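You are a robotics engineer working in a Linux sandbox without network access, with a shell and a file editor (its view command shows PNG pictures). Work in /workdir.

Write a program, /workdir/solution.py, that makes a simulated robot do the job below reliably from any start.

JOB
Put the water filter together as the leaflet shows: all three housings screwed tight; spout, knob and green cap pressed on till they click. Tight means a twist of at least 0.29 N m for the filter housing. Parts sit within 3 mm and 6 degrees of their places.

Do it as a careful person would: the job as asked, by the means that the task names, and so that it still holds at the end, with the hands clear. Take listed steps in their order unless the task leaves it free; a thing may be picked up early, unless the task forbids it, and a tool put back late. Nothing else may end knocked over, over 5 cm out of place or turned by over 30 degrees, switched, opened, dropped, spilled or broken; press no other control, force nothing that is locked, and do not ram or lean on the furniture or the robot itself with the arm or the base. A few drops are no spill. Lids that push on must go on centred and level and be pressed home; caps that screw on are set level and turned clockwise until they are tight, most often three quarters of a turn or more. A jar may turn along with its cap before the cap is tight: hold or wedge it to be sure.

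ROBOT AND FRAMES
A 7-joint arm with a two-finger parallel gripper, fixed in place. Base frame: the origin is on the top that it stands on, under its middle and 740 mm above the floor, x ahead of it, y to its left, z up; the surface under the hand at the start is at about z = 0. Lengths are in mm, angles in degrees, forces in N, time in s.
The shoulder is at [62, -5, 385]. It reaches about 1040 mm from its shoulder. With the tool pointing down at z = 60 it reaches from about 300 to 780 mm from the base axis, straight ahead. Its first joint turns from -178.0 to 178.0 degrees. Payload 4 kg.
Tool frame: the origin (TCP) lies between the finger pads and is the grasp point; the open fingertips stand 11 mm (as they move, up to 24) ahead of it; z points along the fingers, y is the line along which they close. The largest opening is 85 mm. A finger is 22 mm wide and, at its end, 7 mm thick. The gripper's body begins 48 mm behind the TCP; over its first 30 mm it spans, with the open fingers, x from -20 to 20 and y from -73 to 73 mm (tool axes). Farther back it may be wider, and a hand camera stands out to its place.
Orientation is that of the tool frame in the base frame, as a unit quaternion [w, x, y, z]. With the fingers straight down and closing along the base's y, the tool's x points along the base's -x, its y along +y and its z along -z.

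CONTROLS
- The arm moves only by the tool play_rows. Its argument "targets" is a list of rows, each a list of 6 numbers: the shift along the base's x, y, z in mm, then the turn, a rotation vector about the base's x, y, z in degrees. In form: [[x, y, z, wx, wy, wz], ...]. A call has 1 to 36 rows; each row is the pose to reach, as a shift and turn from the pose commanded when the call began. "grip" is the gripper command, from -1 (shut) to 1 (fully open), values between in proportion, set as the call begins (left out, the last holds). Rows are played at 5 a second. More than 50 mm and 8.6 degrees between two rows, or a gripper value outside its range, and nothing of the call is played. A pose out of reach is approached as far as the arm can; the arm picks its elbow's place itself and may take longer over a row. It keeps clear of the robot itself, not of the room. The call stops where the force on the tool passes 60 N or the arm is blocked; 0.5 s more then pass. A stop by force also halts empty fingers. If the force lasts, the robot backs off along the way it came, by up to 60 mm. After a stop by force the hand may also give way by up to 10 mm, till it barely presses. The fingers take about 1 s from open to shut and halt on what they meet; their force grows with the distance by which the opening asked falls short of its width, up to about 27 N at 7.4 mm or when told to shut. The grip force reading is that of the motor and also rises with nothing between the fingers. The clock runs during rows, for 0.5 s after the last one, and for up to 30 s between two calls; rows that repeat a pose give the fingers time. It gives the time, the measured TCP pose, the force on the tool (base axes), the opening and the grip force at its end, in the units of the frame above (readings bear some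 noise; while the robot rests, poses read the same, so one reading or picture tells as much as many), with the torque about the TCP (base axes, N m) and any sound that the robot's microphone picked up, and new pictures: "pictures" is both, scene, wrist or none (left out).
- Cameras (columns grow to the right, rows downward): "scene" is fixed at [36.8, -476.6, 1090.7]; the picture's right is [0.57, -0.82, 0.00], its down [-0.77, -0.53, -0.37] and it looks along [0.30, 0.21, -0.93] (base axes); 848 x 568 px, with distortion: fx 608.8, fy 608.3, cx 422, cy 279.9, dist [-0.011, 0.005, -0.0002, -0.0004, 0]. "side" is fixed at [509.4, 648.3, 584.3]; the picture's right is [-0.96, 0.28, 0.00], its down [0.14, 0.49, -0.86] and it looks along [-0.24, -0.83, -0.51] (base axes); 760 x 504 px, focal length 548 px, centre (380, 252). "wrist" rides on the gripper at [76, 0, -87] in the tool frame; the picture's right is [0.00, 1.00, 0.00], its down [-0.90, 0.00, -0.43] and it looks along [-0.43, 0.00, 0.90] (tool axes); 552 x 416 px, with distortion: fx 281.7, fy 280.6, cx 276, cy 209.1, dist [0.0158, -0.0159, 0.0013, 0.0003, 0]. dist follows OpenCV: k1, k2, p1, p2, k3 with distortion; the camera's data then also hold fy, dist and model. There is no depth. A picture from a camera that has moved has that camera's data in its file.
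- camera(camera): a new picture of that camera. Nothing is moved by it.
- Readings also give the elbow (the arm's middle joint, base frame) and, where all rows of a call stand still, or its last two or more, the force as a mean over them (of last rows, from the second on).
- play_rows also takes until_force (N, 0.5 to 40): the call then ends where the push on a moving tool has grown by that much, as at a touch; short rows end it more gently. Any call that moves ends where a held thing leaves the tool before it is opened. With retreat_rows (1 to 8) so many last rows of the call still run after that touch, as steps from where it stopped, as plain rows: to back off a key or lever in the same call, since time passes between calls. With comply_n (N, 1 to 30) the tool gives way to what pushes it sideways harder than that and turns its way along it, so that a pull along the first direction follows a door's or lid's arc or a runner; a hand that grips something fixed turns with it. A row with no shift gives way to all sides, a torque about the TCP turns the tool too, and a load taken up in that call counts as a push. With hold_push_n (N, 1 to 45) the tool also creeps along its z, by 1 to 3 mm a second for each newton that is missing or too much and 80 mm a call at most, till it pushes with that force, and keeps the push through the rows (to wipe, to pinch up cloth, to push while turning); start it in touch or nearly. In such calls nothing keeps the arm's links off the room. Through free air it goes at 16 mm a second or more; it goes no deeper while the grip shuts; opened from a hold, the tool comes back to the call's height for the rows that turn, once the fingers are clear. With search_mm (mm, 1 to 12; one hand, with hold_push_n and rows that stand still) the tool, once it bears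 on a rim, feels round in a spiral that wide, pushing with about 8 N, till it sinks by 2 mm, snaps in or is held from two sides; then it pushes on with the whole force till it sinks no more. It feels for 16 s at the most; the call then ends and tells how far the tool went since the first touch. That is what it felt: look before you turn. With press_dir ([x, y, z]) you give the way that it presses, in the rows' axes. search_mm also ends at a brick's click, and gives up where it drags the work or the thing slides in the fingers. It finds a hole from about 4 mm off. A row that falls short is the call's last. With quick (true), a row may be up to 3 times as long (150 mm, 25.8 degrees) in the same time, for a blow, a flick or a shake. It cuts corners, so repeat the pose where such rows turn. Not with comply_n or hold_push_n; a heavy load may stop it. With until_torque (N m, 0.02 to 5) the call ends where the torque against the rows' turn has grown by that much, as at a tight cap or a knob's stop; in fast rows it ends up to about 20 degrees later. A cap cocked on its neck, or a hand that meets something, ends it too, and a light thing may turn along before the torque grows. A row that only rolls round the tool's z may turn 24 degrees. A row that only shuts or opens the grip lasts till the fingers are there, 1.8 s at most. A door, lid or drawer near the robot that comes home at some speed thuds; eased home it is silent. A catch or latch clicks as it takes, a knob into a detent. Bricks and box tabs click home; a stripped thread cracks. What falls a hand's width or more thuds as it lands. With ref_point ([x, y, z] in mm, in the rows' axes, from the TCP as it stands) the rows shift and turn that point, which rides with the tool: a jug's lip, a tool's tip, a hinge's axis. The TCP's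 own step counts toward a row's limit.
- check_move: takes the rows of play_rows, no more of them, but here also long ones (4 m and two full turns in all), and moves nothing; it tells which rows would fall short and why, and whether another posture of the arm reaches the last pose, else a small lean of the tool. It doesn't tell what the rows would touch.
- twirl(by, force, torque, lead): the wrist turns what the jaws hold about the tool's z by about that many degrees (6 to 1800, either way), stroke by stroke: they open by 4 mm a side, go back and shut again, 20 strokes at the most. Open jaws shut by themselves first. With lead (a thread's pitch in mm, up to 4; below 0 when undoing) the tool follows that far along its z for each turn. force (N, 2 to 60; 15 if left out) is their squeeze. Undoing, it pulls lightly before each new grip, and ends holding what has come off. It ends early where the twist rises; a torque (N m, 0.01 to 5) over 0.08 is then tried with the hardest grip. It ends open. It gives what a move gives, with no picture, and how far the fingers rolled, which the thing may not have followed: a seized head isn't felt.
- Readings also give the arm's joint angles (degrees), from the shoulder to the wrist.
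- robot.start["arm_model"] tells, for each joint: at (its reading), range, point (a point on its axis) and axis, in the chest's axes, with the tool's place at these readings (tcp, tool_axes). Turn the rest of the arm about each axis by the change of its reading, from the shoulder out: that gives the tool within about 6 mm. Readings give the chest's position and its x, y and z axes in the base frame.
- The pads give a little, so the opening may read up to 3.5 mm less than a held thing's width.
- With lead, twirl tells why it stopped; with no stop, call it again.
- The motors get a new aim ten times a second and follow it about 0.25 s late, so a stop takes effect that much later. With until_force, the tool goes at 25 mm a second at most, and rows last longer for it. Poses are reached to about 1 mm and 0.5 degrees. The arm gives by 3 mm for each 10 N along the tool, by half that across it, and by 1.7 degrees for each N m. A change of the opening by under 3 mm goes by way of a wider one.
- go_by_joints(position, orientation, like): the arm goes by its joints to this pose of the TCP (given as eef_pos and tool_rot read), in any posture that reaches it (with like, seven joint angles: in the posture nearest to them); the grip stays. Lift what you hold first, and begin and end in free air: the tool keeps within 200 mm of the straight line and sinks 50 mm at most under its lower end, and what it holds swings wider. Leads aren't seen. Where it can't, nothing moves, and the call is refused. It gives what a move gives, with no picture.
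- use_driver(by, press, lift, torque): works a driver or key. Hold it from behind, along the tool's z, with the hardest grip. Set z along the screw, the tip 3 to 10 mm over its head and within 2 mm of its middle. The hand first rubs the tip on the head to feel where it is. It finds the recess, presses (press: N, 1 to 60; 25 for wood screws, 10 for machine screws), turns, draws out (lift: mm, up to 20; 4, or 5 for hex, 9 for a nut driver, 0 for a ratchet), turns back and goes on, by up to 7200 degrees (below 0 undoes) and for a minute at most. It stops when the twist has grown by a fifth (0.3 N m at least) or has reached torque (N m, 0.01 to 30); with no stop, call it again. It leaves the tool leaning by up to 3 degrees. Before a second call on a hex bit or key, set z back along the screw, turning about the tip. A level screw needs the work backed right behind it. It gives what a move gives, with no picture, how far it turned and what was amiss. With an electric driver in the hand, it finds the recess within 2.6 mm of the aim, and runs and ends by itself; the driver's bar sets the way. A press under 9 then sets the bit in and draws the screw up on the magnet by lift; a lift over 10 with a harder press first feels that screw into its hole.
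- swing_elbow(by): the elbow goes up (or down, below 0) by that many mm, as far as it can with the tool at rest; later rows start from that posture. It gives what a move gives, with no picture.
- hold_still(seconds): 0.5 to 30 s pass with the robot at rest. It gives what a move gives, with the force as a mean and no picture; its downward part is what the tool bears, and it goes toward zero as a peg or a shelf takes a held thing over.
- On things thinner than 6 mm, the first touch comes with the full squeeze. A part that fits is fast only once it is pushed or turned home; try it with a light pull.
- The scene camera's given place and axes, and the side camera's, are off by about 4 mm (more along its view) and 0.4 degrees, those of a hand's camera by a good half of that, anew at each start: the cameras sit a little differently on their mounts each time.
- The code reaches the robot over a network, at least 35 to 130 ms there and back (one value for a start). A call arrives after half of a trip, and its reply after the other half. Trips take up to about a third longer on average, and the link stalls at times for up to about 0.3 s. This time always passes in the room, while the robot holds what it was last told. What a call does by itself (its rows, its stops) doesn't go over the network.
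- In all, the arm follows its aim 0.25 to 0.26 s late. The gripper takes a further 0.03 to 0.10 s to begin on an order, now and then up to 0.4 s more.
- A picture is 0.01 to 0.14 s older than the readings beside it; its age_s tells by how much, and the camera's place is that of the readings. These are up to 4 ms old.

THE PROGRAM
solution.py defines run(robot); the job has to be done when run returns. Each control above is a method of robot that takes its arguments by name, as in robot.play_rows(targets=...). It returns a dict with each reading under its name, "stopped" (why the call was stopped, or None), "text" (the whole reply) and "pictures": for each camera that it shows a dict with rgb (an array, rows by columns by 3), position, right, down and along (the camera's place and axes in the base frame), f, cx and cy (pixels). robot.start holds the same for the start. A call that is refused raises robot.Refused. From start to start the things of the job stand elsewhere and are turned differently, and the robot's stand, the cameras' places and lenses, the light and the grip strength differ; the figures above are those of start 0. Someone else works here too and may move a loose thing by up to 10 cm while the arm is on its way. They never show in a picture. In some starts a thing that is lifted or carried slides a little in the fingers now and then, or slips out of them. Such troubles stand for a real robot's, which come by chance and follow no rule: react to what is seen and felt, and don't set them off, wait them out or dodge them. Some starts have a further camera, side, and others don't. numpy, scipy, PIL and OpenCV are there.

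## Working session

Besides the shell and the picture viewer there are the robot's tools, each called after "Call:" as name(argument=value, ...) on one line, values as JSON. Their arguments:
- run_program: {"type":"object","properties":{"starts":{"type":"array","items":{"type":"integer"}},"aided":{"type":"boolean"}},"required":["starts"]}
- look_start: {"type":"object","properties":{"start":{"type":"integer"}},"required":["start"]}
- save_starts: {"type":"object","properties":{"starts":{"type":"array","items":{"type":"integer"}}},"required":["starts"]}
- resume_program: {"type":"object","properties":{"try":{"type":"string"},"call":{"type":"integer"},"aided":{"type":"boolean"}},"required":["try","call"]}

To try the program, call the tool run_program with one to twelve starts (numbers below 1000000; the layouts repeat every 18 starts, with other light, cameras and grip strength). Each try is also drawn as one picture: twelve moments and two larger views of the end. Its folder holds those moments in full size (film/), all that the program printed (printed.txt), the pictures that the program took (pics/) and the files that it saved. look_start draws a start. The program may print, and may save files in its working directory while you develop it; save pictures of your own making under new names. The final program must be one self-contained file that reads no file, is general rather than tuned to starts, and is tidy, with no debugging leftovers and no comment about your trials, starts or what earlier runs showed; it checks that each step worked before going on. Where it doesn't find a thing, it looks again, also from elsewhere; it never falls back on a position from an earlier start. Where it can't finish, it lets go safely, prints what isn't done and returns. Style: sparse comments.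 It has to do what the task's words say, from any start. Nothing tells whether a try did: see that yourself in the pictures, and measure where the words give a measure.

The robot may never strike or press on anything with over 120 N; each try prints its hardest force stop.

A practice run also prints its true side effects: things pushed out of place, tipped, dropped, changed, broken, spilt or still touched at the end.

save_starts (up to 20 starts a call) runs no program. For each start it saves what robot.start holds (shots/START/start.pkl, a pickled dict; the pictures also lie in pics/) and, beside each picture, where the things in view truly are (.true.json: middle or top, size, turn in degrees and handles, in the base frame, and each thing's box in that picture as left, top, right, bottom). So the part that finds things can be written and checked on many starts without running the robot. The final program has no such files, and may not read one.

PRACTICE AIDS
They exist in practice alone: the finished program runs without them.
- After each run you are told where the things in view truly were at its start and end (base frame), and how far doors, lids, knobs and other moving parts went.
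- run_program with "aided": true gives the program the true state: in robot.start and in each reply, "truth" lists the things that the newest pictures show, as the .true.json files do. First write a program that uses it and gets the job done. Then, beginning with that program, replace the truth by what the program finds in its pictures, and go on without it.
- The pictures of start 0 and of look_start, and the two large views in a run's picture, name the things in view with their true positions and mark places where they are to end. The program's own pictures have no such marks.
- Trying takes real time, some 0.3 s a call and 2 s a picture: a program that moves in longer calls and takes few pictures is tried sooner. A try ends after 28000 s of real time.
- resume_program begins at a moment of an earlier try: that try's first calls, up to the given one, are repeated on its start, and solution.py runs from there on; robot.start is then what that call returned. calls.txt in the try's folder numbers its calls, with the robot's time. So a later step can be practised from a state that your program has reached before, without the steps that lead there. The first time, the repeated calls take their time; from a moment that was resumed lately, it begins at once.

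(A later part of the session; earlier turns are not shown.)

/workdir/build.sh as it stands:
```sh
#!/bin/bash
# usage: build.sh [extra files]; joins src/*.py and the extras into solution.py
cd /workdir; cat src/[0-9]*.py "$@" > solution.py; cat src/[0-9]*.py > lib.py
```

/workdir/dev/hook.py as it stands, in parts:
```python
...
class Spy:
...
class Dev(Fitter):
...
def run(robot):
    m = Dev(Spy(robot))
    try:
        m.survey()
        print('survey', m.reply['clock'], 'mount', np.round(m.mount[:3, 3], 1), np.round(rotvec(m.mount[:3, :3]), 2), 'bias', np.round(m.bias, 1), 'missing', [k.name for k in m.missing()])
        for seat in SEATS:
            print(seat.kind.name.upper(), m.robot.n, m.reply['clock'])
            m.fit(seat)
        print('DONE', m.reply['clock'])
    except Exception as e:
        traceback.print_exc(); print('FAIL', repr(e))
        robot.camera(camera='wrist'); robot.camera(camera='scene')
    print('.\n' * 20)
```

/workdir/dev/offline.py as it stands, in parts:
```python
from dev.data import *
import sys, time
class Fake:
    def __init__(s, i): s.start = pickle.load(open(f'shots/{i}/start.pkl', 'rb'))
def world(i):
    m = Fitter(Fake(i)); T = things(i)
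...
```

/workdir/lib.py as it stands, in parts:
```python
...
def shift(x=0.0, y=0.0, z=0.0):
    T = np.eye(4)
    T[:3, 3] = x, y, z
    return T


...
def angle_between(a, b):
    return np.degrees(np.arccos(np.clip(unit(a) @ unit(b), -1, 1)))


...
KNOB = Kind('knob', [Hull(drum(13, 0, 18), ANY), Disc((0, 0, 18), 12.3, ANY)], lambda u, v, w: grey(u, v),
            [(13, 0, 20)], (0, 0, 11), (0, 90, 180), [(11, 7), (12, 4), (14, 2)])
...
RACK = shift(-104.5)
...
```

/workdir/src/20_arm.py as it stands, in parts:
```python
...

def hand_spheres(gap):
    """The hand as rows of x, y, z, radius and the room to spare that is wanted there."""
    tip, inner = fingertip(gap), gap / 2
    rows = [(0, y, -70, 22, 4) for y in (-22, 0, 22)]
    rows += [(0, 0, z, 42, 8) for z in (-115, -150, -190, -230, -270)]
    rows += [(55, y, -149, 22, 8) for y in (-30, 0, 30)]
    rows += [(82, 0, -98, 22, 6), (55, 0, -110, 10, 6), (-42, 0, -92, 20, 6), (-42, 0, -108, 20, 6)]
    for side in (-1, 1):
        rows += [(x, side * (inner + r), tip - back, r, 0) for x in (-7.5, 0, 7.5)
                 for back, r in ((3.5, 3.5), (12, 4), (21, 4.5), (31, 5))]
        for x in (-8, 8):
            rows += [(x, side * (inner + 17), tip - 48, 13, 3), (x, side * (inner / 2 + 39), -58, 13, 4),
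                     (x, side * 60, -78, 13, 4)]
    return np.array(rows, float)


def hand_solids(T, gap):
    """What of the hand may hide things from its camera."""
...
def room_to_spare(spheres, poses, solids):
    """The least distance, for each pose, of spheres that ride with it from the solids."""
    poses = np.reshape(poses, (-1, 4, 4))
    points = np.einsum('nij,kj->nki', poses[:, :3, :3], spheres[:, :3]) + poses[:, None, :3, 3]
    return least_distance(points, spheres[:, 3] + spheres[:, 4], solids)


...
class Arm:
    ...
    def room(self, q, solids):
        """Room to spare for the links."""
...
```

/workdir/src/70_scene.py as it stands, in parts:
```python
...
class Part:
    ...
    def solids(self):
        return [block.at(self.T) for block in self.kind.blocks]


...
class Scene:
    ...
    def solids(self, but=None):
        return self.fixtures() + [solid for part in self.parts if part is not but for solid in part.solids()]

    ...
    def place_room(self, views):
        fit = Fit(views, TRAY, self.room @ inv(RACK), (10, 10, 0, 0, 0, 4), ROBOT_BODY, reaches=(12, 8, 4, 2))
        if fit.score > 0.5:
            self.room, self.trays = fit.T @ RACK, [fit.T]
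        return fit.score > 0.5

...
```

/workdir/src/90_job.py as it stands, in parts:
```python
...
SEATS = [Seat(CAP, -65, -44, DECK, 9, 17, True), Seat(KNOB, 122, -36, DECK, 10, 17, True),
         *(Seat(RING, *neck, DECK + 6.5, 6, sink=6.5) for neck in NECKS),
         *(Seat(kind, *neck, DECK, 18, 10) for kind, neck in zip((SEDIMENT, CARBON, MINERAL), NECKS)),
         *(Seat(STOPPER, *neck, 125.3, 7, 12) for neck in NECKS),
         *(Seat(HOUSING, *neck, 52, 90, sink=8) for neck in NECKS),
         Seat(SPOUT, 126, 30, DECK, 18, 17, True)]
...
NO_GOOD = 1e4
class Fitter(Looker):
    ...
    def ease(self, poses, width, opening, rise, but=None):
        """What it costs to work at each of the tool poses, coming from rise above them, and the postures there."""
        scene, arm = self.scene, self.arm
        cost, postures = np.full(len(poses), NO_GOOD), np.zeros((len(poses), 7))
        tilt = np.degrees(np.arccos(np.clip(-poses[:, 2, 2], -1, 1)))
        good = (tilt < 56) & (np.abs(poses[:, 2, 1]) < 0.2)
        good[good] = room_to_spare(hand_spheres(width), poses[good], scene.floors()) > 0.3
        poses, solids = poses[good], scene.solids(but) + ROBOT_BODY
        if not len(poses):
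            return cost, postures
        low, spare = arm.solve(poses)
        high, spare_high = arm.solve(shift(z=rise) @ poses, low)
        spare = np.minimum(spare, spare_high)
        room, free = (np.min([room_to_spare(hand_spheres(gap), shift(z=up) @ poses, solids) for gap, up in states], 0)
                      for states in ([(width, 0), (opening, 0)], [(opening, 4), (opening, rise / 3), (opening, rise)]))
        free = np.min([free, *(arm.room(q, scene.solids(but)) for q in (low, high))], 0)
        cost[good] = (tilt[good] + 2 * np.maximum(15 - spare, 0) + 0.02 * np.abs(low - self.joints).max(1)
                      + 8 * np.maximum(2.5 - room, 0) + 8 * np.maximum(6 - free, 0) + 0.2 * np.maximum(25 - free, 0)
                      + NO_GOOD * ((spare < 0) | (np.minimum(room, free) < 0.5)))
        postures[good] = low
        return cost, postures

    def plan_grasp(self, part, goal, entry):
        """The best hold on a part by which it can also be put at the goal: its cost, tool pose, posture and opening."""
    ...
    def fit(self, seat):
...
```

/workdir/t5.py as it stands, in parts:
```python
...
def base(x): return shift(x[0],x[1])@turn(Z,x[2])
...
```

```bash
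cd /workdir && python3 - <<'E'
s=open('src/70_scene.py').read()
s=s.replace("self.room, self.trays = fit.T @ RACK, [fit.T]","self.room, self.trays[:1] = fit.T @ RACK, [fit.T]")
open('src/70_scene.py','w').write(s)
s=open('src/20_arm.py').read()
s=s.replace('''def hand_spheres(gap):
    """The hand as rows of x, y, z, radius and the room to spare that is wanted there."""''','''def hand_spheres(gap, care=1.0):
    """The hand as rows of x, y, z, radius and the room to spare that is wanted there."""''')
s=s.replace("    return np.array(rows, float)\n\n\ndef hand_solids","    return np.array(rows, float) * [1, 1, 1, 1, care]\n\n\ndef hand_solids")
open('src/20_arm.py','w').write(s)
s=open('src/90_job.py').read()
a=s.index("        room, free = (np.min"); b=s.index("        postures[good] = low")
s=s[:a]+'''        room, free = (np.min([room_to_spare(hand_spheres(gap, care), shift(z=up) @ poses, solids)
                              for gap, up in states], 0)
                      for care, states in ((0.3, [(width, 0), (opening, 0), (opening, rise / 3)]),
                                           (1.0, [(opening, 4), (opening, rise)])))
        links = np.minimum(*(arm.room(q, scene.solids(but)) for q in (low, high)))
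        free = np.minimum(free, links)
        cost[good] = (tilt[good] + 2 * np.maximum(15 - spare, 0) + 0.02 * np.abs(low - self.joints).max(1)
                      + 8 * np.maximum(2.5 - room, 0) + 8 * np.maximum(6 - free, 0) + 0.2 * np.maximum(25 - free, 0)
                      + NO_GOOD * ((spare < 0) | (np.minimum(room, links) < 0.5)))
'''+s[b:]
open('src/90_job.py','w').write(s)
s=open('dev/hook.py').read()
s=s.replace("    print('.\\n' * 20)\n","    out.close(); sys.stdout = so; print(last)\n")
s=s.replace("    m = Dev(Spy(robot))\n","    import sys\n    so = sys.stdout; out = sys.stdout = open('log.txt', 'w', buffering=1); last = 'DONE'\n    m = Dev(Spy(robot))\n")
s=s.replace("traceback.print_exc(); print('FAIL', repr(e))","traceback.print_exc(file=out); last = 'FAIL ' + repr(e); print(last)")
open('dev/hook.py','w').write(s)
E
./build.sh dev/hook.py;  python3 - <<'E'
from dev.offline import *
m=world(0); sc=m.scene; part=[p for p in sc.parts if p.kind is KNOB][0]; r=m.plan_grasp(part,sc.base@SEATS[1].place,10); print(r[0],r[2:],r[1] is not None and angle_between(r[1][:3,2],-Z))
E
```

```text
129.7964140352433 (array([-64.11425449,  87.2023782 ,  -0.43080484,  14.32176282,  -0.39251637,  71.01053634,   6.20563274]), 42) 7.4999999999999645
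```

Call:
run_program(starts=[5], aided=true)

```text
start 5: the program ran to its end; ended at 135 s after 52 calls; force stops 0; side effects: none; picture: runs/013_start5/film.png
truly, at the start (base frame, mm): water filter base middle [360.0, 31.0, 29.0], turned -91.0 degrees; sealing ring middle [219.0, 476.0, 14.0], turned -90.0 degrees; sediment cartridge middle [234.0, 220.0, 46.0], turned 160.0 degrees; cartridge stopper middle [359.0, 400.0, 12.0], turned 12.0 degrees; sealing ring middle [219.0, 395.0, 14.0], turned -90.0 degrees; carbon cartridge middle [318.0, 332.0, 50.0], turned -157.0 degrees; cartridge stopper middle [518.0, 368.0, 8.0], turned 155.0 degrees; sealing ring middle [219.0, 314.0, 14.0], turned -90.0 degrees; mineral cartridge middle [443.0, 227.0, 46.0], turned 142.0 degrees; cartridge stopper middle [151.0, 453.0, 8.0], turned -51.0 degrees; filter housing middle [407.0, -216.0, 64.0], turned -4.0 degrees; filter housing middle [412.0, -336.0, 64.0], turned -75.0 degrees; filter housing middle [575.0, -232.0, 60.0], turned -163.0 degrees; filter spout middle [305.0, -255.0, 74.0], turned -90.0 degrees; flow knob middle [256.0, -474.0, 10.0], turned 119.0 degrees; vent cap middle [97.0, -307.0, 7.0], turned -155.0 degrees
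truly, at the end (base frame, mm): water filter base middle [359.0, 31.0, 29.0], turned -91.0 degrees; sealing ring middle [219.0, 476.0, 14.0], turned -90.0 degrees; sediment cartridge middle [234.0, 220.0, 46.0], turned 160.0 degrees; cartridge stopper middle [359.0, 400.0, 12.0], turned 12.0 degrees; sealing ring middle [219.0, 395.0, 14.0], turned -90.0 degrees; carbon cartridge middle [318.0, 332.0, 50.0], turned -157.0 degrees; cartridge stopper middle [518.0, 368.0, 8.0], turned 155.0 degrees; sealing ring middle [219.0, 314.0, 14.0], turned -90.0 degrees; mineral cartridge middle [443.0, 227.0, 46.0], turned 142.0 degrees; cartridge stopper middle [151.0, 453.0, 8.0], turned -51.0 degrees; filter housing middle [407.0, -216.0, 64.0], turned -4.0 degrees; filter housing middle [412.0, -336.0, 64.0], turned -75.0 degrees; filter housing middle [575.0, -232.0, 60.0], turned -163.0 degrees; filter spout middle [305.0, -255.0, 74.0], turned -90.0 degrees; flow knob middle [328.0, -479.0, 10.0], turned 120.0 degrees; vent cap middle [307.0, 97.0, 47.0], turned -105.0 degrees
FAIL Lost('the knob is not where it was')
```

```bash
cd /workdir && cat build.sh && wc -l src/*.py dev/*.py && cat runs/013_start5/log.txt | head -100
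```

```text
#!/bin/bash
# usage: build.sh [extra files]; joins src/*.py and the extras into solution.py
cd /workdir; cat src/[0-9]*.py "$@" > solution.py; cat src/[0-9]*.py > lib.py
   87 src/10_head.py
  177 src/20_arm.py
  126 src/30_motion.py
   22 src/40_room.py
  214 src/50_view.py
   86 src/60_parts.py
  157 src/70_scene.py
  154 src/80_look.py
  198 src/90_job.py
   47 dev/base.py
   34 dev/data.py
   16 dev/e1.py
  104 dev/e2.py
   25 dev/e3.py
   35 dev/e4.py
   50 dev/hook.py
   31 dev/offline.py
   32 dev/util.py
 1595 total
survey 49.4 mount [-0.3 -0.7 -0.7] [-0.13 -0.23  0.08] bias [ 0.1  0.7 -0. ] missing []
VENT CAP 22 49.4
   hover vent cap [26] score 1.00 seen 1.0 p [0.6 0.1 0.  0.  0.  0. ] lean 0 err [ 0.4 -0.7  0.2] true tilt 0
   30 92.1 shut gap 17.6 F [-0.1  0.1  0. ] 
   held vent cap [35] score 0.65 seen 1.0 p [-0.5 -0.2  1.8  0.1 -2.4  0. ] lean 3 err [-0.7 -0.1 -1.4] true tilt 0
   base base [35] score 0.92 seen 0.7 p [-0.2  0.2  0.   0.   0.  -0. ] lean 0
   37 106.9 lowered 3: [0.6 0.2 1.6] gap 17.6 F [ 0.7 -0.9  1.3] stop
   ~ 38 play_rows stopped in row 14: the force on the tool changed by as much as was asked; the commanded pose now lies on the row's line, as far along as the tool got snap
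   38 110.2 lowered 17: [1.1 0.1 0.6] gap 17.6 F [ 0.4  0.  -0.3] stop
   seated vent cap [41] score 0.99 seen 0.8 p [-0.4  0.1 -0.5  0.   0.   0. ] lean 0 err [-0.5 -0.  -0.2] true tilt 0
KNOB 41 112.6
   inspect knob [45, 47] score 0.83 seen 2.0 p [ 2.3 -0.2  0.   0.   0.   0. ] lean 0 like 0.79 err [-0.6 -0.3  0. ] true tilt 0
   hover knob [50] score 0.19 seen 1.0 p [ 1.1 -0.6  0.   0.   0.   0. ] lean 0 err [-71.5   4.2   0. ] true tilt 0
Traceback (most recent call last):
  File "solution.py", line 1266, in run
    m.fit(seat)
    ~~~~~^^^^^^
  File "solution.py", line 1220, in fit
    self.pick(part, goal, seat.entry)
    ~~~~~~~~~^^^^^^^^^^^^^^^^^^^^^^^^
  File "solution.py", line 1117, in pick
    raise Lost(f'the {kind.name} is not where it was')
<run_path>.Lost: the knob is not where it was
FAIL Lost('the knob is not where it was')
```

```bash
cd /workdir && cat src/10_head.py src/20_arm.py src/30_motion.py src/40_room.py
```

```text
"""Puts the water filter together as its leaflet shows. Lengths in mm, angles in degrees."""
import contextlib
import copy
import re

import cv2
import numpy as np
from scipy.spatial.transform import Rotation

X, Y, Z = np.eye(3)
HERE = np.eye(4)


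class Trouble(Exception):
    """A step that did not work."""


class NoWay(Trouble):
    """The arm cannot get there."""


class Lost(Trouble):
    """A part is not as it was seen."""


class Slipped(Trouble):
    """A part has left the fingers."""


# ---------------------------------------------------------------- poses

def unit(v):
    return v / np.maximum(np.linalg.norm(v, axis=-1, keepdims=True), 1e-9)


def shift(x=0.0, y=0.0, z=0.0):
    T = np.eye(4)
    T[:3, 3] = x, y, z
    return T


def turn(axis, angle=1.0):
    T = np.eye(4)
    T[:3, :3] = Rotation.from_rotvec(np.asarray(axis, float) * angle, degrees=True).as_matrix()
    return T


def apply(T, points):
    return np.asarray(points, float) @ T[:3, :3].T + T[:3, 3]


def inv(T):
    return np.linalg.inv(T)


def rotvec(R):
    return Rotation.from_matrix(R).as_rotvec(degrees=True)


def wrap(angle):
    return (angle + 180) % 360 - 180


def heading(v):
    return np.degrees(np.arctan2(v[..., 1], v[..., 0]))


def angle_between(a, b):
    return np.degrees(np.arccos(np.clip(unit(a) @ unit(b), -1, 1)))


def standing(point, axis=Z, yaw=0.0):
    """The frame at point whose z is axis, leant there by the shortest way."""
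    return shift(*point) @ turn(unit(np.cross(Z, axis) + 1e-9 * X), angle_between(Z, axis)) @ turn(Z, yaw)


def pointing(yaw, tilt=0.0):
    """Tool pointing down, its camera behind it as seen along yaw, the fingers tilted forward."""
    return turn(Z, yaw) @ turn(Y, 180 - tilt)


def between(A, B, step=45.0, step_angle=8.0):
    """Poses on the straight way from A to B, without A."""
    d, w = B[:3, 3] - A[:3, 3], rotvec(B[:3, :3] @ A[:3, :3].T)
    n = int(max(np.linalg.norm(d) / step, np.linalg.norm(w) / step_angle)) + 1
    return [shift(*(A[:3, 3] + d * s)) @ turn(w, s) @ shift(*-A[:3, 3]) @ A for s in np.arange(1, n + 1) / n]


# ---------------------------------------------------------------- the arm and what is in its way

class Solid:
    """A box, or an upright cylinder if only a radius and a height are given."""

    def __init__(self, T, low, high):
        low, high = np.array(low, float), np.array(high, float)
        self.round = len(low) == 2
        middle = (0, 0, (low[1] + high[1]) / 2) if self.round else (low + high) / 2
        self.half = np.array([high[0], (high[1] - low[1]) / 2]) if self.round else (high - low) / 2
        self.T = T @ shift(*middle)

    def at(self, T):
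        solid = copy.copy(self)
        solid.T = T @ self.T
        return solid

    def distance(self, points):
        p = (points - self.T[:3, 3]) @ self.T[:3, :3]
        if self.round:
            p = np.stack([np.hypot(p[..., 0], p[..., 1]), p[..., 2]], -1)
        d = np.abs(p) - self.half
        return np.linalg.norm(np.maximum(d, 0), axis=-1) + np.minimum(d.max(-1), 0)

    def hides(self, points, eye):
        p = (points - self.T[:3, 3]) @ self.T[:3, :3]
        d = (eye - self.T[:3, 3]) @ self.T[:3, :3] - p + 1e-7
        half = self.half[[0, 0, 1]] if self.round else self.half
        a, b = (-half - p) / d, (half - p) / d
        enter, leave = np.maximum(np.minimum(a, b).max(-1), 0), np.minimum(np.maximum(a, b).min(-1), 1)
        if not self.round:
            return enter < leave
        p, d = p[..., :2], d[..., :2]
        nearest = np.clip(-(p * d).sum(-1) / (d * d).sum(-1), enter, leave)
        return (enter < leave) & (np.linalg.norm(p + nearest[..., None] * d, axis=-1) < half[0])


def circle(radius, z=0.0, n=48):
    a = np.arange(n) * 2 * np.pi / n
    return np.stack([radius * np.cos(a), radius * np.sin(a), np.full(n, float(z))], 1)


def post(T, radius, low, high):
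    return Solid(T, (0, low), (radius, high))


ROBOT_BODY = [Solid(np.eye(4), (-97, -134, 0), (123, 222, 100)), post(shift(60), 52, 100, 440),
              post(shift(-62, 174), 45, 100, 1100)]


def fingertip(gap):
    """How far the fingertips stand ahead of the TCP at this opening."""
    return np.sqrt(57.2 ** 2 - (gap / 2 - 4.9) ** 2) - 32.6


def hand_spheres(gap, care=1.0):
    """The hand as rows of x, y, z, radius and the room to spare that is wanted there."""
    tip, inner = fingertip(gap), gap / 2
    rows = [(0, y, -70, 22, 4) for y in (-22, 0, 22)]
    rows += [(0, 0, z, 42, 8) for z in (-115, -150, -190, -230, -270)]
    rows += [(55, y, -149, 22, 8) for y in (-30, 0, 30)]
    rows += [(82, 0, -98, 22, 6), (55, 0, -110, 10, 6), (-42, 0, -92, 20, 6), (-42, 0, -108, 20, 6)]
    for side in (-1, 1):
        rows += [(x, side * (inner + r), tip - back, r, 0) for x in (-7.5, 0, 7.5)
                 for back, r in ((3.5, 3.5), (12, 4), (21, 4.5), (31, 5))]
        for x in (-8, 8):
            rows += [(x, side * (inner + 17), tip - 48, 13, 3), (x, side * (inner / 2 + 39), -58, 13, 4),
                     (x, side * 60, -78, 13, 4)]
    return np.array(rows, float) * [1, 1, 1, 1, care]


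def hand_solids(T, gap):
    """What of the hand may hide things from its camera."""
    tip, inner = fingertip(gap), gap / 2
    solids = [Solid(T, (-22, -45, -100), (24, 45, -53))]
    for side in (T, T @ turn(Z, 180)):
        solids += [Solid(side, (-12, inner - 0.3, tip - 40), (12, inner + 8.5, tip - 0.5)),
                   Solid(side, (-16, inner + 7, tip - 50), (16, inner + 14, tip - 23)),
                   Solid(side, (-21, inner - 1, tip - 62), (21, inner + 25, tip - 40)),
                   Solid(side, (-21, inner / 2 + 5, -70), (21, inner / 2 + 52, tip - 52))]
    return solids


def room_to_spare(spheres, poses, solids):
    """The least distance, for each pose, of spheres that ride with it from the solids."""
    poses = np.reshape(poses, (-1, 4, 4))
    points = np.einsum('nij,kj->nki', poses[:, :3, :3], spheres[:, :3]) + poses[:, None, :3, 3]
    return least_distance(points, spheres[:, 3] + spheres[:, 4], solids)


def least_distance(points, radii, solids):
    least = np.full(len(points), 60.0)
    middle = points.mean(1)
    reach = (np.linalg.norm(points - middle[:, None], axis=-1) + radii).max(1)
    for solid in solids:
        near = solid.distance(middle) - reach < least
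        if near.any():
            least[near] = np.minimum(least[near], (solid.distance(points[near]) - radii).min(1))
    return least


class Arm:
    """Kinematics, for many postures at once."""
    SPARE = np.array([10, 10, 10, 1.5, 10, 8, 22])

    def __init__(self, start):
        model = start['arm_model']
        chest = shift(*start['chest position'])
        chest[:3, :3] = np.transpose(start['chest axes'])
        self.at = np.array(model['at'])
        self.low, self.high = np.transpose(model['range']) + [self.SPARE, -self.SPARE]
        self.points = apply(chest, model['point'])
        self.axes = unit(np.array(model['axis']) @ chest[:3, :3].T)
        tool = shift(*model['tcp'])
        tool[:3, :3] = Rotation.from_matrix(np.transpose(model['tool_axes'])).as_matrix()
        self.tool = chest @ tool
        self.foot = np.append(self.points[0, :2], self.points[1, 2])
        self.upper, self.fore = np.linalg.norm(self.points[[3, 5]] - self.points[[1, 3]], axis=1)
        self.hand = np.linalg.norm(self.tool[:3, 3] - self.points[5])

    def forward(self, q):
        """Tool poses, and the joints' points and axes."""
        q = np.radians(np.atleast_2d(q) - self.at)
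        R, t = np.tile(np.eye(3), (len(q), 1, 1)), np.zeros((len(q), 3))
        points, axes = [], []
        for k, (point, axis) in enumerate(zip(self.points, self.axes)):
            points.append(R @ point + t)
            axes.append(R @ axis)
            K = np.cross(np.eye(3), axis)
            R = R @ (np.eye(3) + np.sin(q[:, k, None, None]) * K + (1 - np.cos(q[:, k, None, None])) * (K @ K))
            t = points[-1] - R @ point
        T = np.tile(np.eye(4), (len(q), 1, 1))
        T[:, :3, :3], T[:, :3, 3] = R @ self.tool[:3, :3], R @ self.tool[:3, 3] + t
        return T, np.stack(points, 1), np.stack(axes, 1)

    def elbow_up(self, T):
        """Postures near those that reach the poses with the elbow straight up."""
        wrist = T[:, :3, 3] - self.hand * T[:, :3, 2] - self.foot
        a, b = self.upper, self.fore
        d = np.clip(np.linalg.norm(wrist, axis=1), a - b + 1, a + b - 1)
        q = np.zeros((len(T), 7))
        q[:, 0] = np.arctan2(wrist[:, 1], wrist[:, 0])
        q[:, 1] = np.arctan2(np.hypot(wrist[:, 0], wrist[:, 1]), wrist[:, 2]) \
            - np.arccos((a * a + d * d - b * b) / (2 * a * d))
        q[:, 3] = np.pi - np.arccos((a * a + b * b - d * d) / (2 * a * b))
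        forearm = Rotation.from_euler('ZY', np.c_[q[:, 0], q[:, 1] + q[:, 3]]).as_matrix()
        local = forearm.transpose(0, 2, 1) @ T[:, :3, :3]
        q[:, 5] = np.arctan2(local[:, 0, 2], local[:, 2, 2])
        roll = Rotation.from_euler('y', -q[:, 5]).as_matrix() @ local
        q[:, 6] = np.arctan2(roll[:, 1, 0], -roll[:, 0, 0])
        return np.degrees(q)

    def solve(self, T, seed=None):
        """Joint angles for the poses, and how many degrees they keep from their ends (below 0: no good)."""
        T = np.reshape(T, (-1, 4, 4))
        q = self.elbow_up(T) if seed is None else np.array(np.broadcast_to(seed, (len(T), 7)), float)
        for _ in range(9):
            now, points, axes = self.forward(q)
            error = np.c_[(T[:, :3, 3] - now[:, :3, 3]) / 300,
                          np.cross(now[:, :3, :3], T[:, :3, :3], axis=1).sum(2) / 2]
            J = np.concatenate([np.cross(axes, now[:, None, :3, 3] - points) / 300, axes], 2)
            step = J @ np.linalg.solve(J.transpose(0, 2, 1) @ J + 2e-3 * np.eye(6), error[..., None])
            q += np.degrees(np.clip(step[..., 0], -0.4, 0.4))
        if seed is None:
            q = wrap(q)
        spare = np.minimum(q - self.low, self.high - q).min(1)
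        return q, np.where((np.linalg.norm(error, axis=1) < 0.006) & (q[:, 3] > 14), spare, -99)

    def room(self, q, solids):
        """Room to spare for the links."""
        _, points, _ = self.forward(q)
        shoulder, elbow, wrist = points[:, 1], points[:, 3], points[:, 5]
        chain = [shoulder + (elbow - shoulder) * s for s in (0.5, 0.75, 1)]
        chain += [elbow + (wrist - elbow) * s for s in (0.25, 0.5, 0.75, 1)]
        return least_distance(np.stack(chain, 1), np.array([70, 75, 85, 70, 60, 60, 68]), solids)

# ---------------------------------------------------------------- moving

class Mover:
    """Keeps track of the commanded pose and of what was heard, and finds ways through free air."""

    def __init__(self, robot):
        self.robot = robot
        self.arm = Arm(robot.start)
        self.sounds = []
        self.bias = np.zeros(3)
        self.note(robot.start)
        self.aim = self.pose
        self.opening = self.gap

    def note(self, reply):
        self.reply = reply
        self.stopped = reply['stopped'] or ('out of reach' if 'out of reach' in reply['text'] else '')
        w, *v = reply['tool_rot']
        self.pose = shift(*reply['eef_pos'] - self.bias)
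        self.pose[:3, :3] = Rotation.from_quat([*v, w]).as_matrix()
        self.joints = np.array(reply['joint angles'], float)
        self.force = np.array(reply.get('mean force', reply['ft_force']), float)
        self.gap = reply['finger_gap']
        self.sounds += re.findall(r'snap|click|pop|crack|thud', str(reply.get('heard', '')))

    def play(self, poses, opening=None, **options):
        """One call. Tells whether all of its rows were played."""
        rows = [[*(T[:3, 3] - self.aim[:3, 3]), *rotvec(T[:3, :3] @ self.aim[:3, :3].T)] for T in poses]
        if opening is not None:
            self.opening = float(np.clip(opening, 0, 85))
            options['grip'] = self.opening / 42.5 - 1
        self.note(self.robot.play_rows(targets=np.round(rows, 3).tolist(), pictures='none', **options))
        if "row's line" in self.stopped:
            way = np.array([T for A, B in zip([self.aim] + poses, poses) for T in between(A, B, 0.2, 1)])
            self.aim = way[np.linalg.norm(way[:, :3, 3] - self.pose[:3, 3], axis=1).argmin()]
        else:
            self.aim = self.pose if self.stopped else poses[-1]
        return not self.stopped

    def follow(self, poses, **options):
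        for first in range(0, len(poses), 30):
            if not self.play(poses[first:first + 30], **options):
                raise Trouble(f'a move ended early: {self.stopped}')

    def line(self, T, step=30.0, **options):
        self.follow(between(self.aim, T, step), **options)

    def grip(self, opening):
        self.play([self.aim] * 2, opening)

    def touch(self, T, force, step):
        """Goes toward T until the push has grown by force. Tells whether it did."""
        poses = between(self.aim, T, step, 2)
        return not all(self.play(poses[k:k + 36], until_force=force) for k in range(0, len(poses), 36))

    def settle(self, T, within=0.5):
        """Circles in on T, so that no joint is left sticking short of it."""
        spiral = [shift(*r * np.array([np.cos(a), np.sin(a), 0.4 * np.sin(a / 2)])) @ T
                  for a, r in zip(np.arange(8) * np.pi / 2, np.linspace(1.3, 0.2, 8))]
        for _ in range(4):
            if np.linalg.norm((self.pose - T)[:2, 3]) < within and np.linalg.norm(self.aim - T) < 0.01:
                return
            self.follow(between(self.aim, T, 4, 2) + spiral + [T])

    def swing(self, T, posture):
        x, y, z, w = Rotation.from_matrix(T[:3, :3]).as_quat()
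        try:
            self.note(self.robot.go_by_joints(position=(T[:3, 3] + self.bias).tolist(),
                                              orientation=[w, x, y, z], like=posture.tolist()))
        except self.robot.Refused:
            poses = [self.aim]
            for via in [*self.arm.forward(joint_way([self.joints, posture], 8))[0][:-1], T]:
                poses += between(poses[-1], via)
            return self.follow(poses[1:])
        self.aim = self.pose if self.stopped else T
        if self.stopped:
            raise Trouble(f'a move ended early: {self.stopped}')

    def plan(self, goal, posture, spheres, solids):
        """Postures to pass: the shortest of a few routes, straight or over a height, that keeps clear."""
        arm = self.arm
        begin = arm.solve(self.aim, self.joints)[0][0]
        raised = []
        for T, q in ((self.aim, begin), (goal, posture)):
            ups, spare = arm.solve([shift(z=height) @ T for height in (35, 80, 150)], q)
            raised.append([[]] + [[up] for up in ups[spare > -1]])
        middles = [[]]
        for lean, bend in ((30, 112), (16, 105), (8, 100), (22, 88), (0, 118)):
            over = [np.clip([q[0], lean, 0, bend, 0, 180 - lean - bend, q[6] + q[4] * np.cos(np.radians(q[5]))],
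                            arm.low, arm.high) for q in (begin, posture)]
            middles += [over, [(over[0] + over[1]) / 2]]
        routes = sorted((np.array([begin, *a, *middle, *b, posture]) for a in raised[0] for b in raised[1]
                         for middle in middles), key=lambda q: (np.abs(np.diff(q, axis=0)).max(1) + 15).sum())

        def room(q):
            return np.minimum(room_to_spare(spheres, arm.forward(q)[0], solids + ROBOT_BODY), arm.room(q, solids))

        ends = room(np.array([begin, posture]))
        best, best_lack = None, 8.0
        for route in routes:
            way = joint_way(route, 2)
            at = arm.forward(way)[0][:, :3, 3]
            wanted = np.minimum(*(end - 1 + 0.1 * np.linalg.norm(at - T[:3, 3], axis=1)
                                  for end, T in zip(ends, (self.aim, goal))))
            lack = (np.minimum(wanted, 20) - room(way)).max()
            if lack < best_lack:
                best, best_lack = route, lack
            if lack <= 0:
                break
        if best is None:
            raise NoWay('there is no free way')
        return best

    def travel(self, goal, posture, spheres, solids):
        stops = joint_way(self.plan(goal, posture, spheres, solids), [70, 40, 90, 60, 400, 90, 400])
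        for q in stops[:-1]:
            self.swing(self.arm.forward(q)[0][0], q)
        self.swing(goal, posture)


def joint_way(postures, step):
    """Postures on the straight joint moves from one to the next, without the first."""
    counts = (np.abs(np.diff(postures, axis=0)) / step).max(1).astype(int) + 1
    return np.vstack([np.linspace(a, b, n + 1)[1:] for a, b, n in zip(postures, postures[1:], counts)])



# ---------------------------------------------------------------- the counter

def furniture(F):
    """What stands around the work, in the frame of the ring rack: x toward the back wall."""
    return {
        'counter': Solid(F, (-2000, -2000, -100), (2000, 2000, 0)),
        'back wall': Solid(F, (478, -2000, 0), (600, 2000, 2000)),
        'side wall': Solid(F, (-2000, -1200, 0), (2000, -1025, 2000)),
        'towel': Solid(F, (-800, -1200, 50), (-190, -935, 450)),
        'shelf': Solid(F, (225, -2000, 700), (600, 2000, 2000)),
        'leaflet': Solid(F @ shift(273) @ turn(Y, 27.5), (0, -548, 0), (6, -116, 306)),
        'easel': Solid(F, (380, -548, 0), (480, -116, 200)),
        'easel foot': Solid(F, (280, -548, 0), (480, -116, 6)),
        'first jar': post(F @ shift(171, -907), 24, 0, 91),
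        'front jars': Solid(F, (219, -945, 0), (415, -885, 91)),
        'back jars': Solid(F, (146, -1030, 0), (415, -945, 91)),
        'green tray': Solid(F, (258, 92, 0), (480, 375, 30)),
        'yellow cloth': Solid(F, (270, 120, 0), (480, 345, 80)),
        'white tray': Solid(F, (-25, 135, 0), (250, 362, 55)),
    }
```

```bash
cd /workdir && cat src/50_view.py src/60_parts.py
```

```text
# ---------------------------------------------------------------- pictures

def camera_pose(picture):
    T = shift(*picture['position'])
    T[:3, :3] = Rotation.from_matrix(np.transpose([picture['right'], picture['down'], picture['along']])).as_matrix()
    return T


class View:
    """A picture with its camera, and what of the hand is in the way."""

    def __init__(self, picture, hand=()):
        self.rgb = cv2.GaussianBlur(picture['rgb'] * np.float32([1, 1, 1.06]), (0, 0), 0.6)
        self.level = np.percentile(self.rgb[::4, ::4].mean(2), 70)
        self.T = camera_pose(picture)
        self.hand = list(hand)
        self.focal = np.array([picture['f'], picture.get('fy', picture['f'])])
        self.centre = np.array([picture['cx'], picture['cy']]) - 0.5
        self.dist = np.array(picture.get('dist', np.zeros(5)), float)

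    @property
    def eye(self):
        return self.T[:3, 3]

    def project(self, points, T=None):
        T = self.T if T is None else T
        p = (np.asarray(points, float) - T[:3, 3]) @ T[:3, :3]
        depth = np.maximum(p[..., 2], 1)
        x, y = np.clip(p[..., 0] / depth, -30, 30), np.clip(p[..., 1] / depth, -30, 30)
        k1, k2, p1, p2, k3 = self.dist
        r2 = np.minimum(x * x + y * y, 2)
        gain = 1 + r2 * (k1 + r2 * (k2 + r2 * k3))
        bent = np.stack([x * gain + 2 * p1 * x * y + p2 * (r2 + 2 * x * x),
                         y * gain + 2 * p2 * x * y + p1 * (r2 + 2 * y * y)], -1)
        return bent * self.focal + self.centre

    def sees(self, points, solids=()):
        pixels = self.project(points)
        seen = ((pixels > 4) & (pixels < np.array(self.rgb.shape[1::-1]) - 5)).all(-1)
        if seen.any():
            middle = points[seen].mean(0)
            spread = np.linalg.norm(points[seen] - middle, axis=1).max()
            ray, spacing = np.linspace(middle, self.eye, 30), np.linalg.norm(middle - self.eye) / 58
            for solid in [*self.hand, *solids]:
                if (solid.distance(ray) < np.linspace(spread, 0, 30) + spacing).any():
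                    seen[seen] = ~solid.hides(points[seen], self.eye)
        return seen

    def sample(self, pixels):
        flat = np.reshape(pixels, (-1, 2)).astype(np.float32)
        grid = np.resize(flat, (len(flat) // 512 + 1, 512, 2))
        values = cv2.remap(self.rgb, grid[..., 0], grid[..., 1], cv2.INTER_LINEAR, borderMode=cv2.BORDER_REPLICATE)
        return values.reshape(-1, 3)[:len(flat)].reshape(*pixels.shape[:-1], 3)

    def tints(self, rgb):
        """Logarithms of red over green, of blue over green and of the brightness within this picture."""
        r, g, b = np.moveaxis(np.log((rgb + 6) / self.level), -1, 0)
        return r - g, b - g, (r + g + b) / 3


def ramp(x, low, high):
    return np.clip((x - low) / (high - low), 0, 1)


# Mixes of red, green and blue that are higher on a piece than around it; ANY is for whatever change.
PALE, BLUE, RED, GREEN, ORANGE = (-0.8, 0, 1), (-1, 0, 1), (1, -2, 1), (-1, 2, -1), (1.3, -1, -1)
DARK = (-0.33, -0.33, -0.33)
ANY = ((0.5, 1.2), (0.5, 0), (0.5, -1.2))


def contrast(step, channel):
    step = step @ np.float32(channel)
    return np.linalg.norm(step, axis=-1) if channel is ANY else step


class Hull:
    """A convex piece, told from what is behind it by a channel."""

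    def __init__(self, cloud, channel):
        self.cloud, self.channel = cloud, channel

    def outline(self, view, T):
        """Points of the silhouette in the thing's frame, and their outward normals in the picture."""
        pixels = view.project(apply(T, self.cloud))
        order = cv2.convexHull(pixels.astype(np.float32), returnPoints=False)[:, 0]
        order = np.append(order, order[0])
        along = np.append(0, np.cumsum(np.linalg.norm(np.diff(pixels[order], axis=0), axis=1) + 1e-9))
        marks = np.linspace(0, along[-1], int(np.clip(along[-1] / 3, 24, 160)), endpoint=False)
        points = np.stack([np.interp(marks, along, self.cloud[order, k]) for k in range(3)], 1)
        tangent = unit(np.diff(pixels[order], axis=0))[np.searchsorted(along, marks, 'right') - 1]
        return points, tangent[:, ::-1] * [1, -1]


class Disc:
    """A round face or hole, seen only from the side that it faces."""

    def __init__(self, middle, radius, channel, facing=1):
        self.middle, self.channel, self.facing = np.array(middle, float), channel, facing
        self.cloud = self.middle + circle(radius)

    def outline(self, view, T):
        if unit(apply(inv(T), view.eye) - self.middle)[2] * self.facing < 0.35:
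            return np.zeros((0, 3)), np.zeros((0, 2))
        return Hull.outline(self, view, T)


class Tube:
    """A round tube along a line of points."""

    def __init__(self, line, radius, channel):
        self.cloud, self.radius, self.channel = line, radius, channel

    def outline(self, view, T):
        across = np.cross(unit(np.gradient(self.cloud, axis=0)), unit(apply(inv(T), view.eye) - self.cloud))
        side_on = np.linalg.norm(across, axis=1) > 0.35
        line, across = self.cloud[side_on], self.radius * unit(across[side_on])
        points = np.vstack([line + across, line - across])
        return points, unit(view.project(apply(T, points)) - view.project(apply(T, np.vstack([line, line]))))


class Shape:
    """What a thing looks like. Its cores may hide its own pieces; no piece is thinner than twice its depth."""

    def __init__(self, pieces, cores=(), depth=4.0, colour=None):
        self.pieces, self.cores, self.depth, self.colour = pieces, cores, depth, colour

    def outlines(self, view, T, solids):
        solids = [*solids, *(core.at(T) for core in self.cores)]
        for k, piece in enumerate(self.pieces):
            points, normals = piece.outline(view, T)
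            seen = view.sees(apply(T, points), solids)
            yield k, points[seen], normals[seen], len(seen)


def likeness(views, shape, T, offsets, solids):
    """How well the thing would match the views at T, shifted by each of the small offsets."""
    match, seen = np.zeros((len(shape.pieces), len(offsets))), np.full(len(shape.pieces), 1e-6)
    for view in views:
        for k, points, normals, count in shape.outlines(view, T, solids):
            if len(points):
                share, every = len(points) / count, count // 32 + 1
                points, normals = apply(T, points[::every]), normals[::every]
                pixels = view.project(points + offsets[:, None])
                across = normals * shape.depth * view.focal[0] / np.linalg.norm(points - view.eye, axis=1)[:, None]
                inside, outside = view.sample(pixels - across), view.sample(pixels + across)
                step = contrast(inside - outside, shape.pieces[k].channel) / ((inside + outside).mean(-1) / 2 + 15)
                coloured = shape.colour(*view.tints(inside)) if shape.colour and k == 0 else 1
                match[k] += share * (ramp(step, 0.03, 0.25) * coloured).mean(1)
                seen[k] += share
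    weights = np.minimum(seen, 1) * np.where(np.arange(len(seen)), 0.5, 1)
    return np.exp(weights @ np.log(match / seen[:, None] + 0.02) / weights.sum()) * seen[0] / (seen[0] + 0.25)


def find_edges(view, pixels, normals, channel, reach):
    """Where the channel falls most steeply along each normal: the offset in pixels, and the fall."""
    s = np.arange(-reach - 1.5, reach + 1.6, 0.5)
    profile = view.sample(pixels[:, None] + s[:, None] * normals[:, None])
    fall = contrast(profile[:, :-4] - profile[:, 4:], channel) / (profile.mean((1, 2))[:, None] + 15)
    s = s[3:-3]
    peaks = fall[:, 1:-1] * ((fall[:, 1:-1] >= fall[:, :-2]) & (fall[:, 1:-1] >= fall[:, 2:]))
    rows, k = np.arange(len(fall)), (np.sqrt(np.maximum(peaks, 0)) * (1 - 0.4 * (s / reach) ** 2)).argmax(1)
    a, b, c = fall[rows, k], fall[rows, k + 1], fall[rows, k + 2]
    return s[k] + 0.25 * np.clip((c - a) / np.maximum(2 * b - a - c, 1e-6), -1, 1), peaks[rows, k]


def moved(p):
    return shift(*p[:3]) @ turn(p[3:6])


class Fit:
    """Moves a thing until its outlines lie on edges in the views.

    It may shift and turn in the frame axes by about leeway; with six more figures the camera's mount may too.
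    Blur makes a piece look a little thicker or thinner, which is allowed for.
    score is the share of the visible outline that lies on an edge, seen how many whole outlines are visible.
    """

    def __init__(self, views, shape, T, leeway, solids=(), axes=None, reaches=(7, 4, 2.5, 2)):
        leeway = np.array([*leeway, *np.zeros(12)][:12] + [0.2] * len(shape.pieces))
        free = np.flatnonzero(leeway)
        axes = T if axes is None else axes
        local, p = inv(axes) @ T, np.zeros(len(leeway))

        def misses(p):
            pose, mount = axes @ moved(p) @ local, moved(p[6:])
            return np.concatenate([((view.project(apply(pose, points), view.T @ mount) - pixels) * normals).sum(1)
                                   + p[12 + k] for view, k, points, pixels, normals, _ in found])

        self.T, self.mount, self.score, self.seen = T, HERE, 0.0, 0.0
        for reach in reaches:
            found, self.seen = [], 0.0
            for view in views:
                outlines = list(shape.outlines(view, self.T, solids))
                self.seen += sum(len(entry[1]) for entry in outlines) / (sum(entry[3] for entry in outlines) + 1e-6)
                for k, points, normals, _ in outlines:
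                    if len(points):
                        pixels = view.project(apply(self.T, points), view.T @ self.mount) + p[12 + k] * normals
                        offset, fall = find_edges(view, pixels, normals, shape.pieces[k].channel, reach)
                        found.append((view, k, points, pixels + offset[:, None] * normals, normals, fall))
            if not found:
                self.score = 0.0
                return
            sure = ramp(np.concatenate([entry[-1] for entry in found]), 0.02, 0.09)
            for _ in range(3):
                miss = misses(p)
                weight = sure / (1 + (miss / (0.25 * reach)) ** 2) / reach
                J = np.stack([misses(p + 0.1 * np.eye(len(p))[k]) - miss for k in free], 1) * 10
                p[free] -= np.linalg.solve(J.T * weight @ J + np.diag(leeway[free] ** -2.0),
                                           J.T * weight @ miss + p[free] / leeway[free] ** 2)
            self.T, self.mount = axes @ moved(p) @ local, moved(p[6:])
            self.score = float(np.mean(sure * ramp(np.abs(misses(p)), 1.3, 0.6)))
            self.p = p


# ---------------------------------------------------------------- the parts

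def drum(radius, low, high, rounding=1.0):
    edge = rounding * np.array([(0, 1), (0.3, 0.3), (1, 0)])
    return np.vstack([circle(radius - inset, z, 36) for inset, depth in edge for z in (low + depth, high - depth)])


def rounded_box(length, width, radius, levels):
    """Points round a box with round corners; levels are pairs of a height and an inset."""
    rims = [apply(turn(Z, 7.5), circle(radius - inset, z, 24)) for z, inset in levels]
    return np.vstack([rim + np.sign(rim) * [length / 2 - radius, width / 2 - radius, 0] for rim in rims])


def grey(u, v):
    return ramp(np.hypot(u, v), 0.3, 0.18)


def blue(u, v, w):
    return ramp(v - u, 0.25, 0.45)


class Kind(Shape):
    """A kind of part, in a frame at its foot.

    drums: radius, foot and top of the cylinders that it fills; mark: a point that shows its colour;
    leans: the angles at which it can rest; grips: a height on its axis and how far the fingertips pass it.
    """

    def __init__(self, name, pieces, colour, drums, mark, leans, grips, depth=4.0):
        super().__init__(pieces, [post(HERE, r - 2, low + 1.5, high - 4) for r, low, high in drums], depth, colour)
        self.name, self.mark, self.leans, self.grips = name, np.array(mark, float), leans, grips
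        self.blocks = [post(HERE, *size) for size in drums]
        self.radius, self.height = max(size[0] for size in drums), max(size[2] for size in drums)
        self.width, self.doubt = 2 * self.radius, 0.15
        self.points = np.vstack([circle(r, z, 12) for r, low, high in drums
                                 for z in np.linspace(low, high, int((high - low) / 20) + 2)])


def cartridge(name, channel, colour):
    return Kind(f'{name} cartridge',
                [Hull(drum(18, 0, 90.2, 0.5), channel), Disc((0, 0, 90.2), 6.6, DARK), Disc((0, 0, 0), 6.6, DARK, -1)],
                colour, [(17.5, 0, 92)], (12, 0, 92), (0, 90), [(70, 10), (58, 8), (80, 8)])


CAP = Kind('vent cap', [Hull(drum(8.4, 0, 14.8), GREEN)], lambda u, v, w: ramp(-u - v, 0.3, 0.55),
           [(9, 0, 14.5)], (0, 0, 8), (0, 90, 180), [(9, 5), (9.5, 3), (9.5, 1)], 3.5)
KNOB = Kind('knob', [Hull(drum(13, 0, 18), ANY), Disc((0, 0, 18), 12.3, ANY)], lambda u, v, w: grey(u, v),
            [(13, 0, 20)], (0, 0, 11), (0, 90, 180), [(11, 7), (12, 4), (14, 2)])
RING = Kind('ring', [Tube(circle(27, 2), 2, RED)], lambda u, v, w: ramp(u + v, 0.12, 0.3),
            [(29, 0, 4)], (27, 0, 2), (0,), [(2, 4), (2, 1.5)], 2.0)
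RING.cores = []
SEDIMENT = cartridge('sediment', ANY, lambda u, v, w: grey(u, v) * ramp(w, -0.6, -0.3))
CARBON = cartridge('carbon', DARK, lambda u, v, w: grey(u / 1.5, v / 1.5) * ramp(w, -0.4, -0.7))
MINERAL = cartridge('mineral', ORANGE, lambda u, v, w: ramp(u - v, 0.7, 0.95))
STOPPER = Kind('stopper', [Hull(drum(12.5, 6, 16.1, 1.5), BLUE), Hull(drum(5.7, 0, 6.5), BLUE)], blue,
               [(13, 6.5, 16.5), (5.7, 0, 8)], (0, 0, 11.5), (0, 41, 90, 180), [(11.5, 3.5), (12.5, 2), (13, 0.5)])
HOUSING = Kind('housing', [Hull(drum(28.4, 98, 116.2, 1.4), BLUE), Hull(drum(28.6, 0, 21.5), BLUE)], blue,
               [(29, 0, 119)], (0, 0, 112), (0, 90, 180), [(110, 11), (88, 11)], 2.5)
HOUSING.cores = [post(HERE, 27, 99.5, 114.5)]

SPOUT_LINE = np.array([(0, 0, z) for z in np.arange(34, 105, 2.5)]
                      + [(30 - 30 * np.cos(a), 0, 105 + 30 * np.sin(a)) for a in np.linspace(0, np.pi, 36)]
                      + [(60, 0, z) for z in np.arange(102.5, 90, -2.5)])
SPOUT = Kind('spout', [Tube(SPOUT_LINE, 5.1, ANY), Tube(np.outer(np.arange(4, 29, 2.5), Z), 10.5, ANY)], None,
             [(10.5, 0, 30), (5.5, 30, 112)], (0, 0, 15), (0,), [(102, 10)], 3.0)
SPOUT.blocks += [Solid(HERE, (0, -5.5, 105), (65, 5.5, 141)), post(shift(60), 6, 88, 110)]
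SPOUT.points = np.vstack([SPOUT.points, SPOUT_LINE[28::5]])
SPOUT.height, SPOUT.width = 141, 10.5
SEDIMENT.doubt = KNOB.doubt = SPOUT.doubt = 0.35

NECKS = [(-108, 14), (-22, 14), (64, 14)]
DECK = 40.0
BASE = Shape([Hull(rounded_box(310, 130, 7.5, [(0, 5), (2.2, 2.2), (7.5, 0), (32.5, 0), (35.4, 0.6), (37.8, 2.2),
                                               (39.4, 4.6), (40, 7.4)]), PALE)]
             + [Disc((*neck, 52), 20.4, DARK) for neck in NECKS], depth=5.0)
BASE_BLOCKS = [Solid(HERE, (-155, -65, 0), (155, 65, DECK)), Solid(HERE, (-114, 60, 10), (-102, 85, 30)),
               post(shift(126, 30), 5, DECK, 58), post(shift(122, -36), 3, DECK, 50), post(shift(-65, -44), 5, DECK, 49),
               *(post(shift(*neck), *size) for neck in NECKS for size in ((24.5, DECK, 52), (5.5, DECK, 58)))]

TRAY = Shape([Hull(rounded_box(311.5, 251.5, 18, [(0, 12), (10, 0), (12, 1)]), PALE)], depth=5.0)
TRAY_FLOOR = Solid(HERE, (-150, -120, 0), (150, 120, 4))
TRAY_RIMS = [Solid(turn(Z, yaw), (x - 8, -y, 0), (x, y, 13))
             for yaw, x, y in ((0, 156, 126), (180, 156, 126), (90, 126, 156), (270, 126, 156))]
RAILS = [Solid(HERE, (x - 2.5, -113, 0), (x + 2.5, 113, 12)) for x in (-116.5, -92.5)]
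RACK = shift(-104.5)
```

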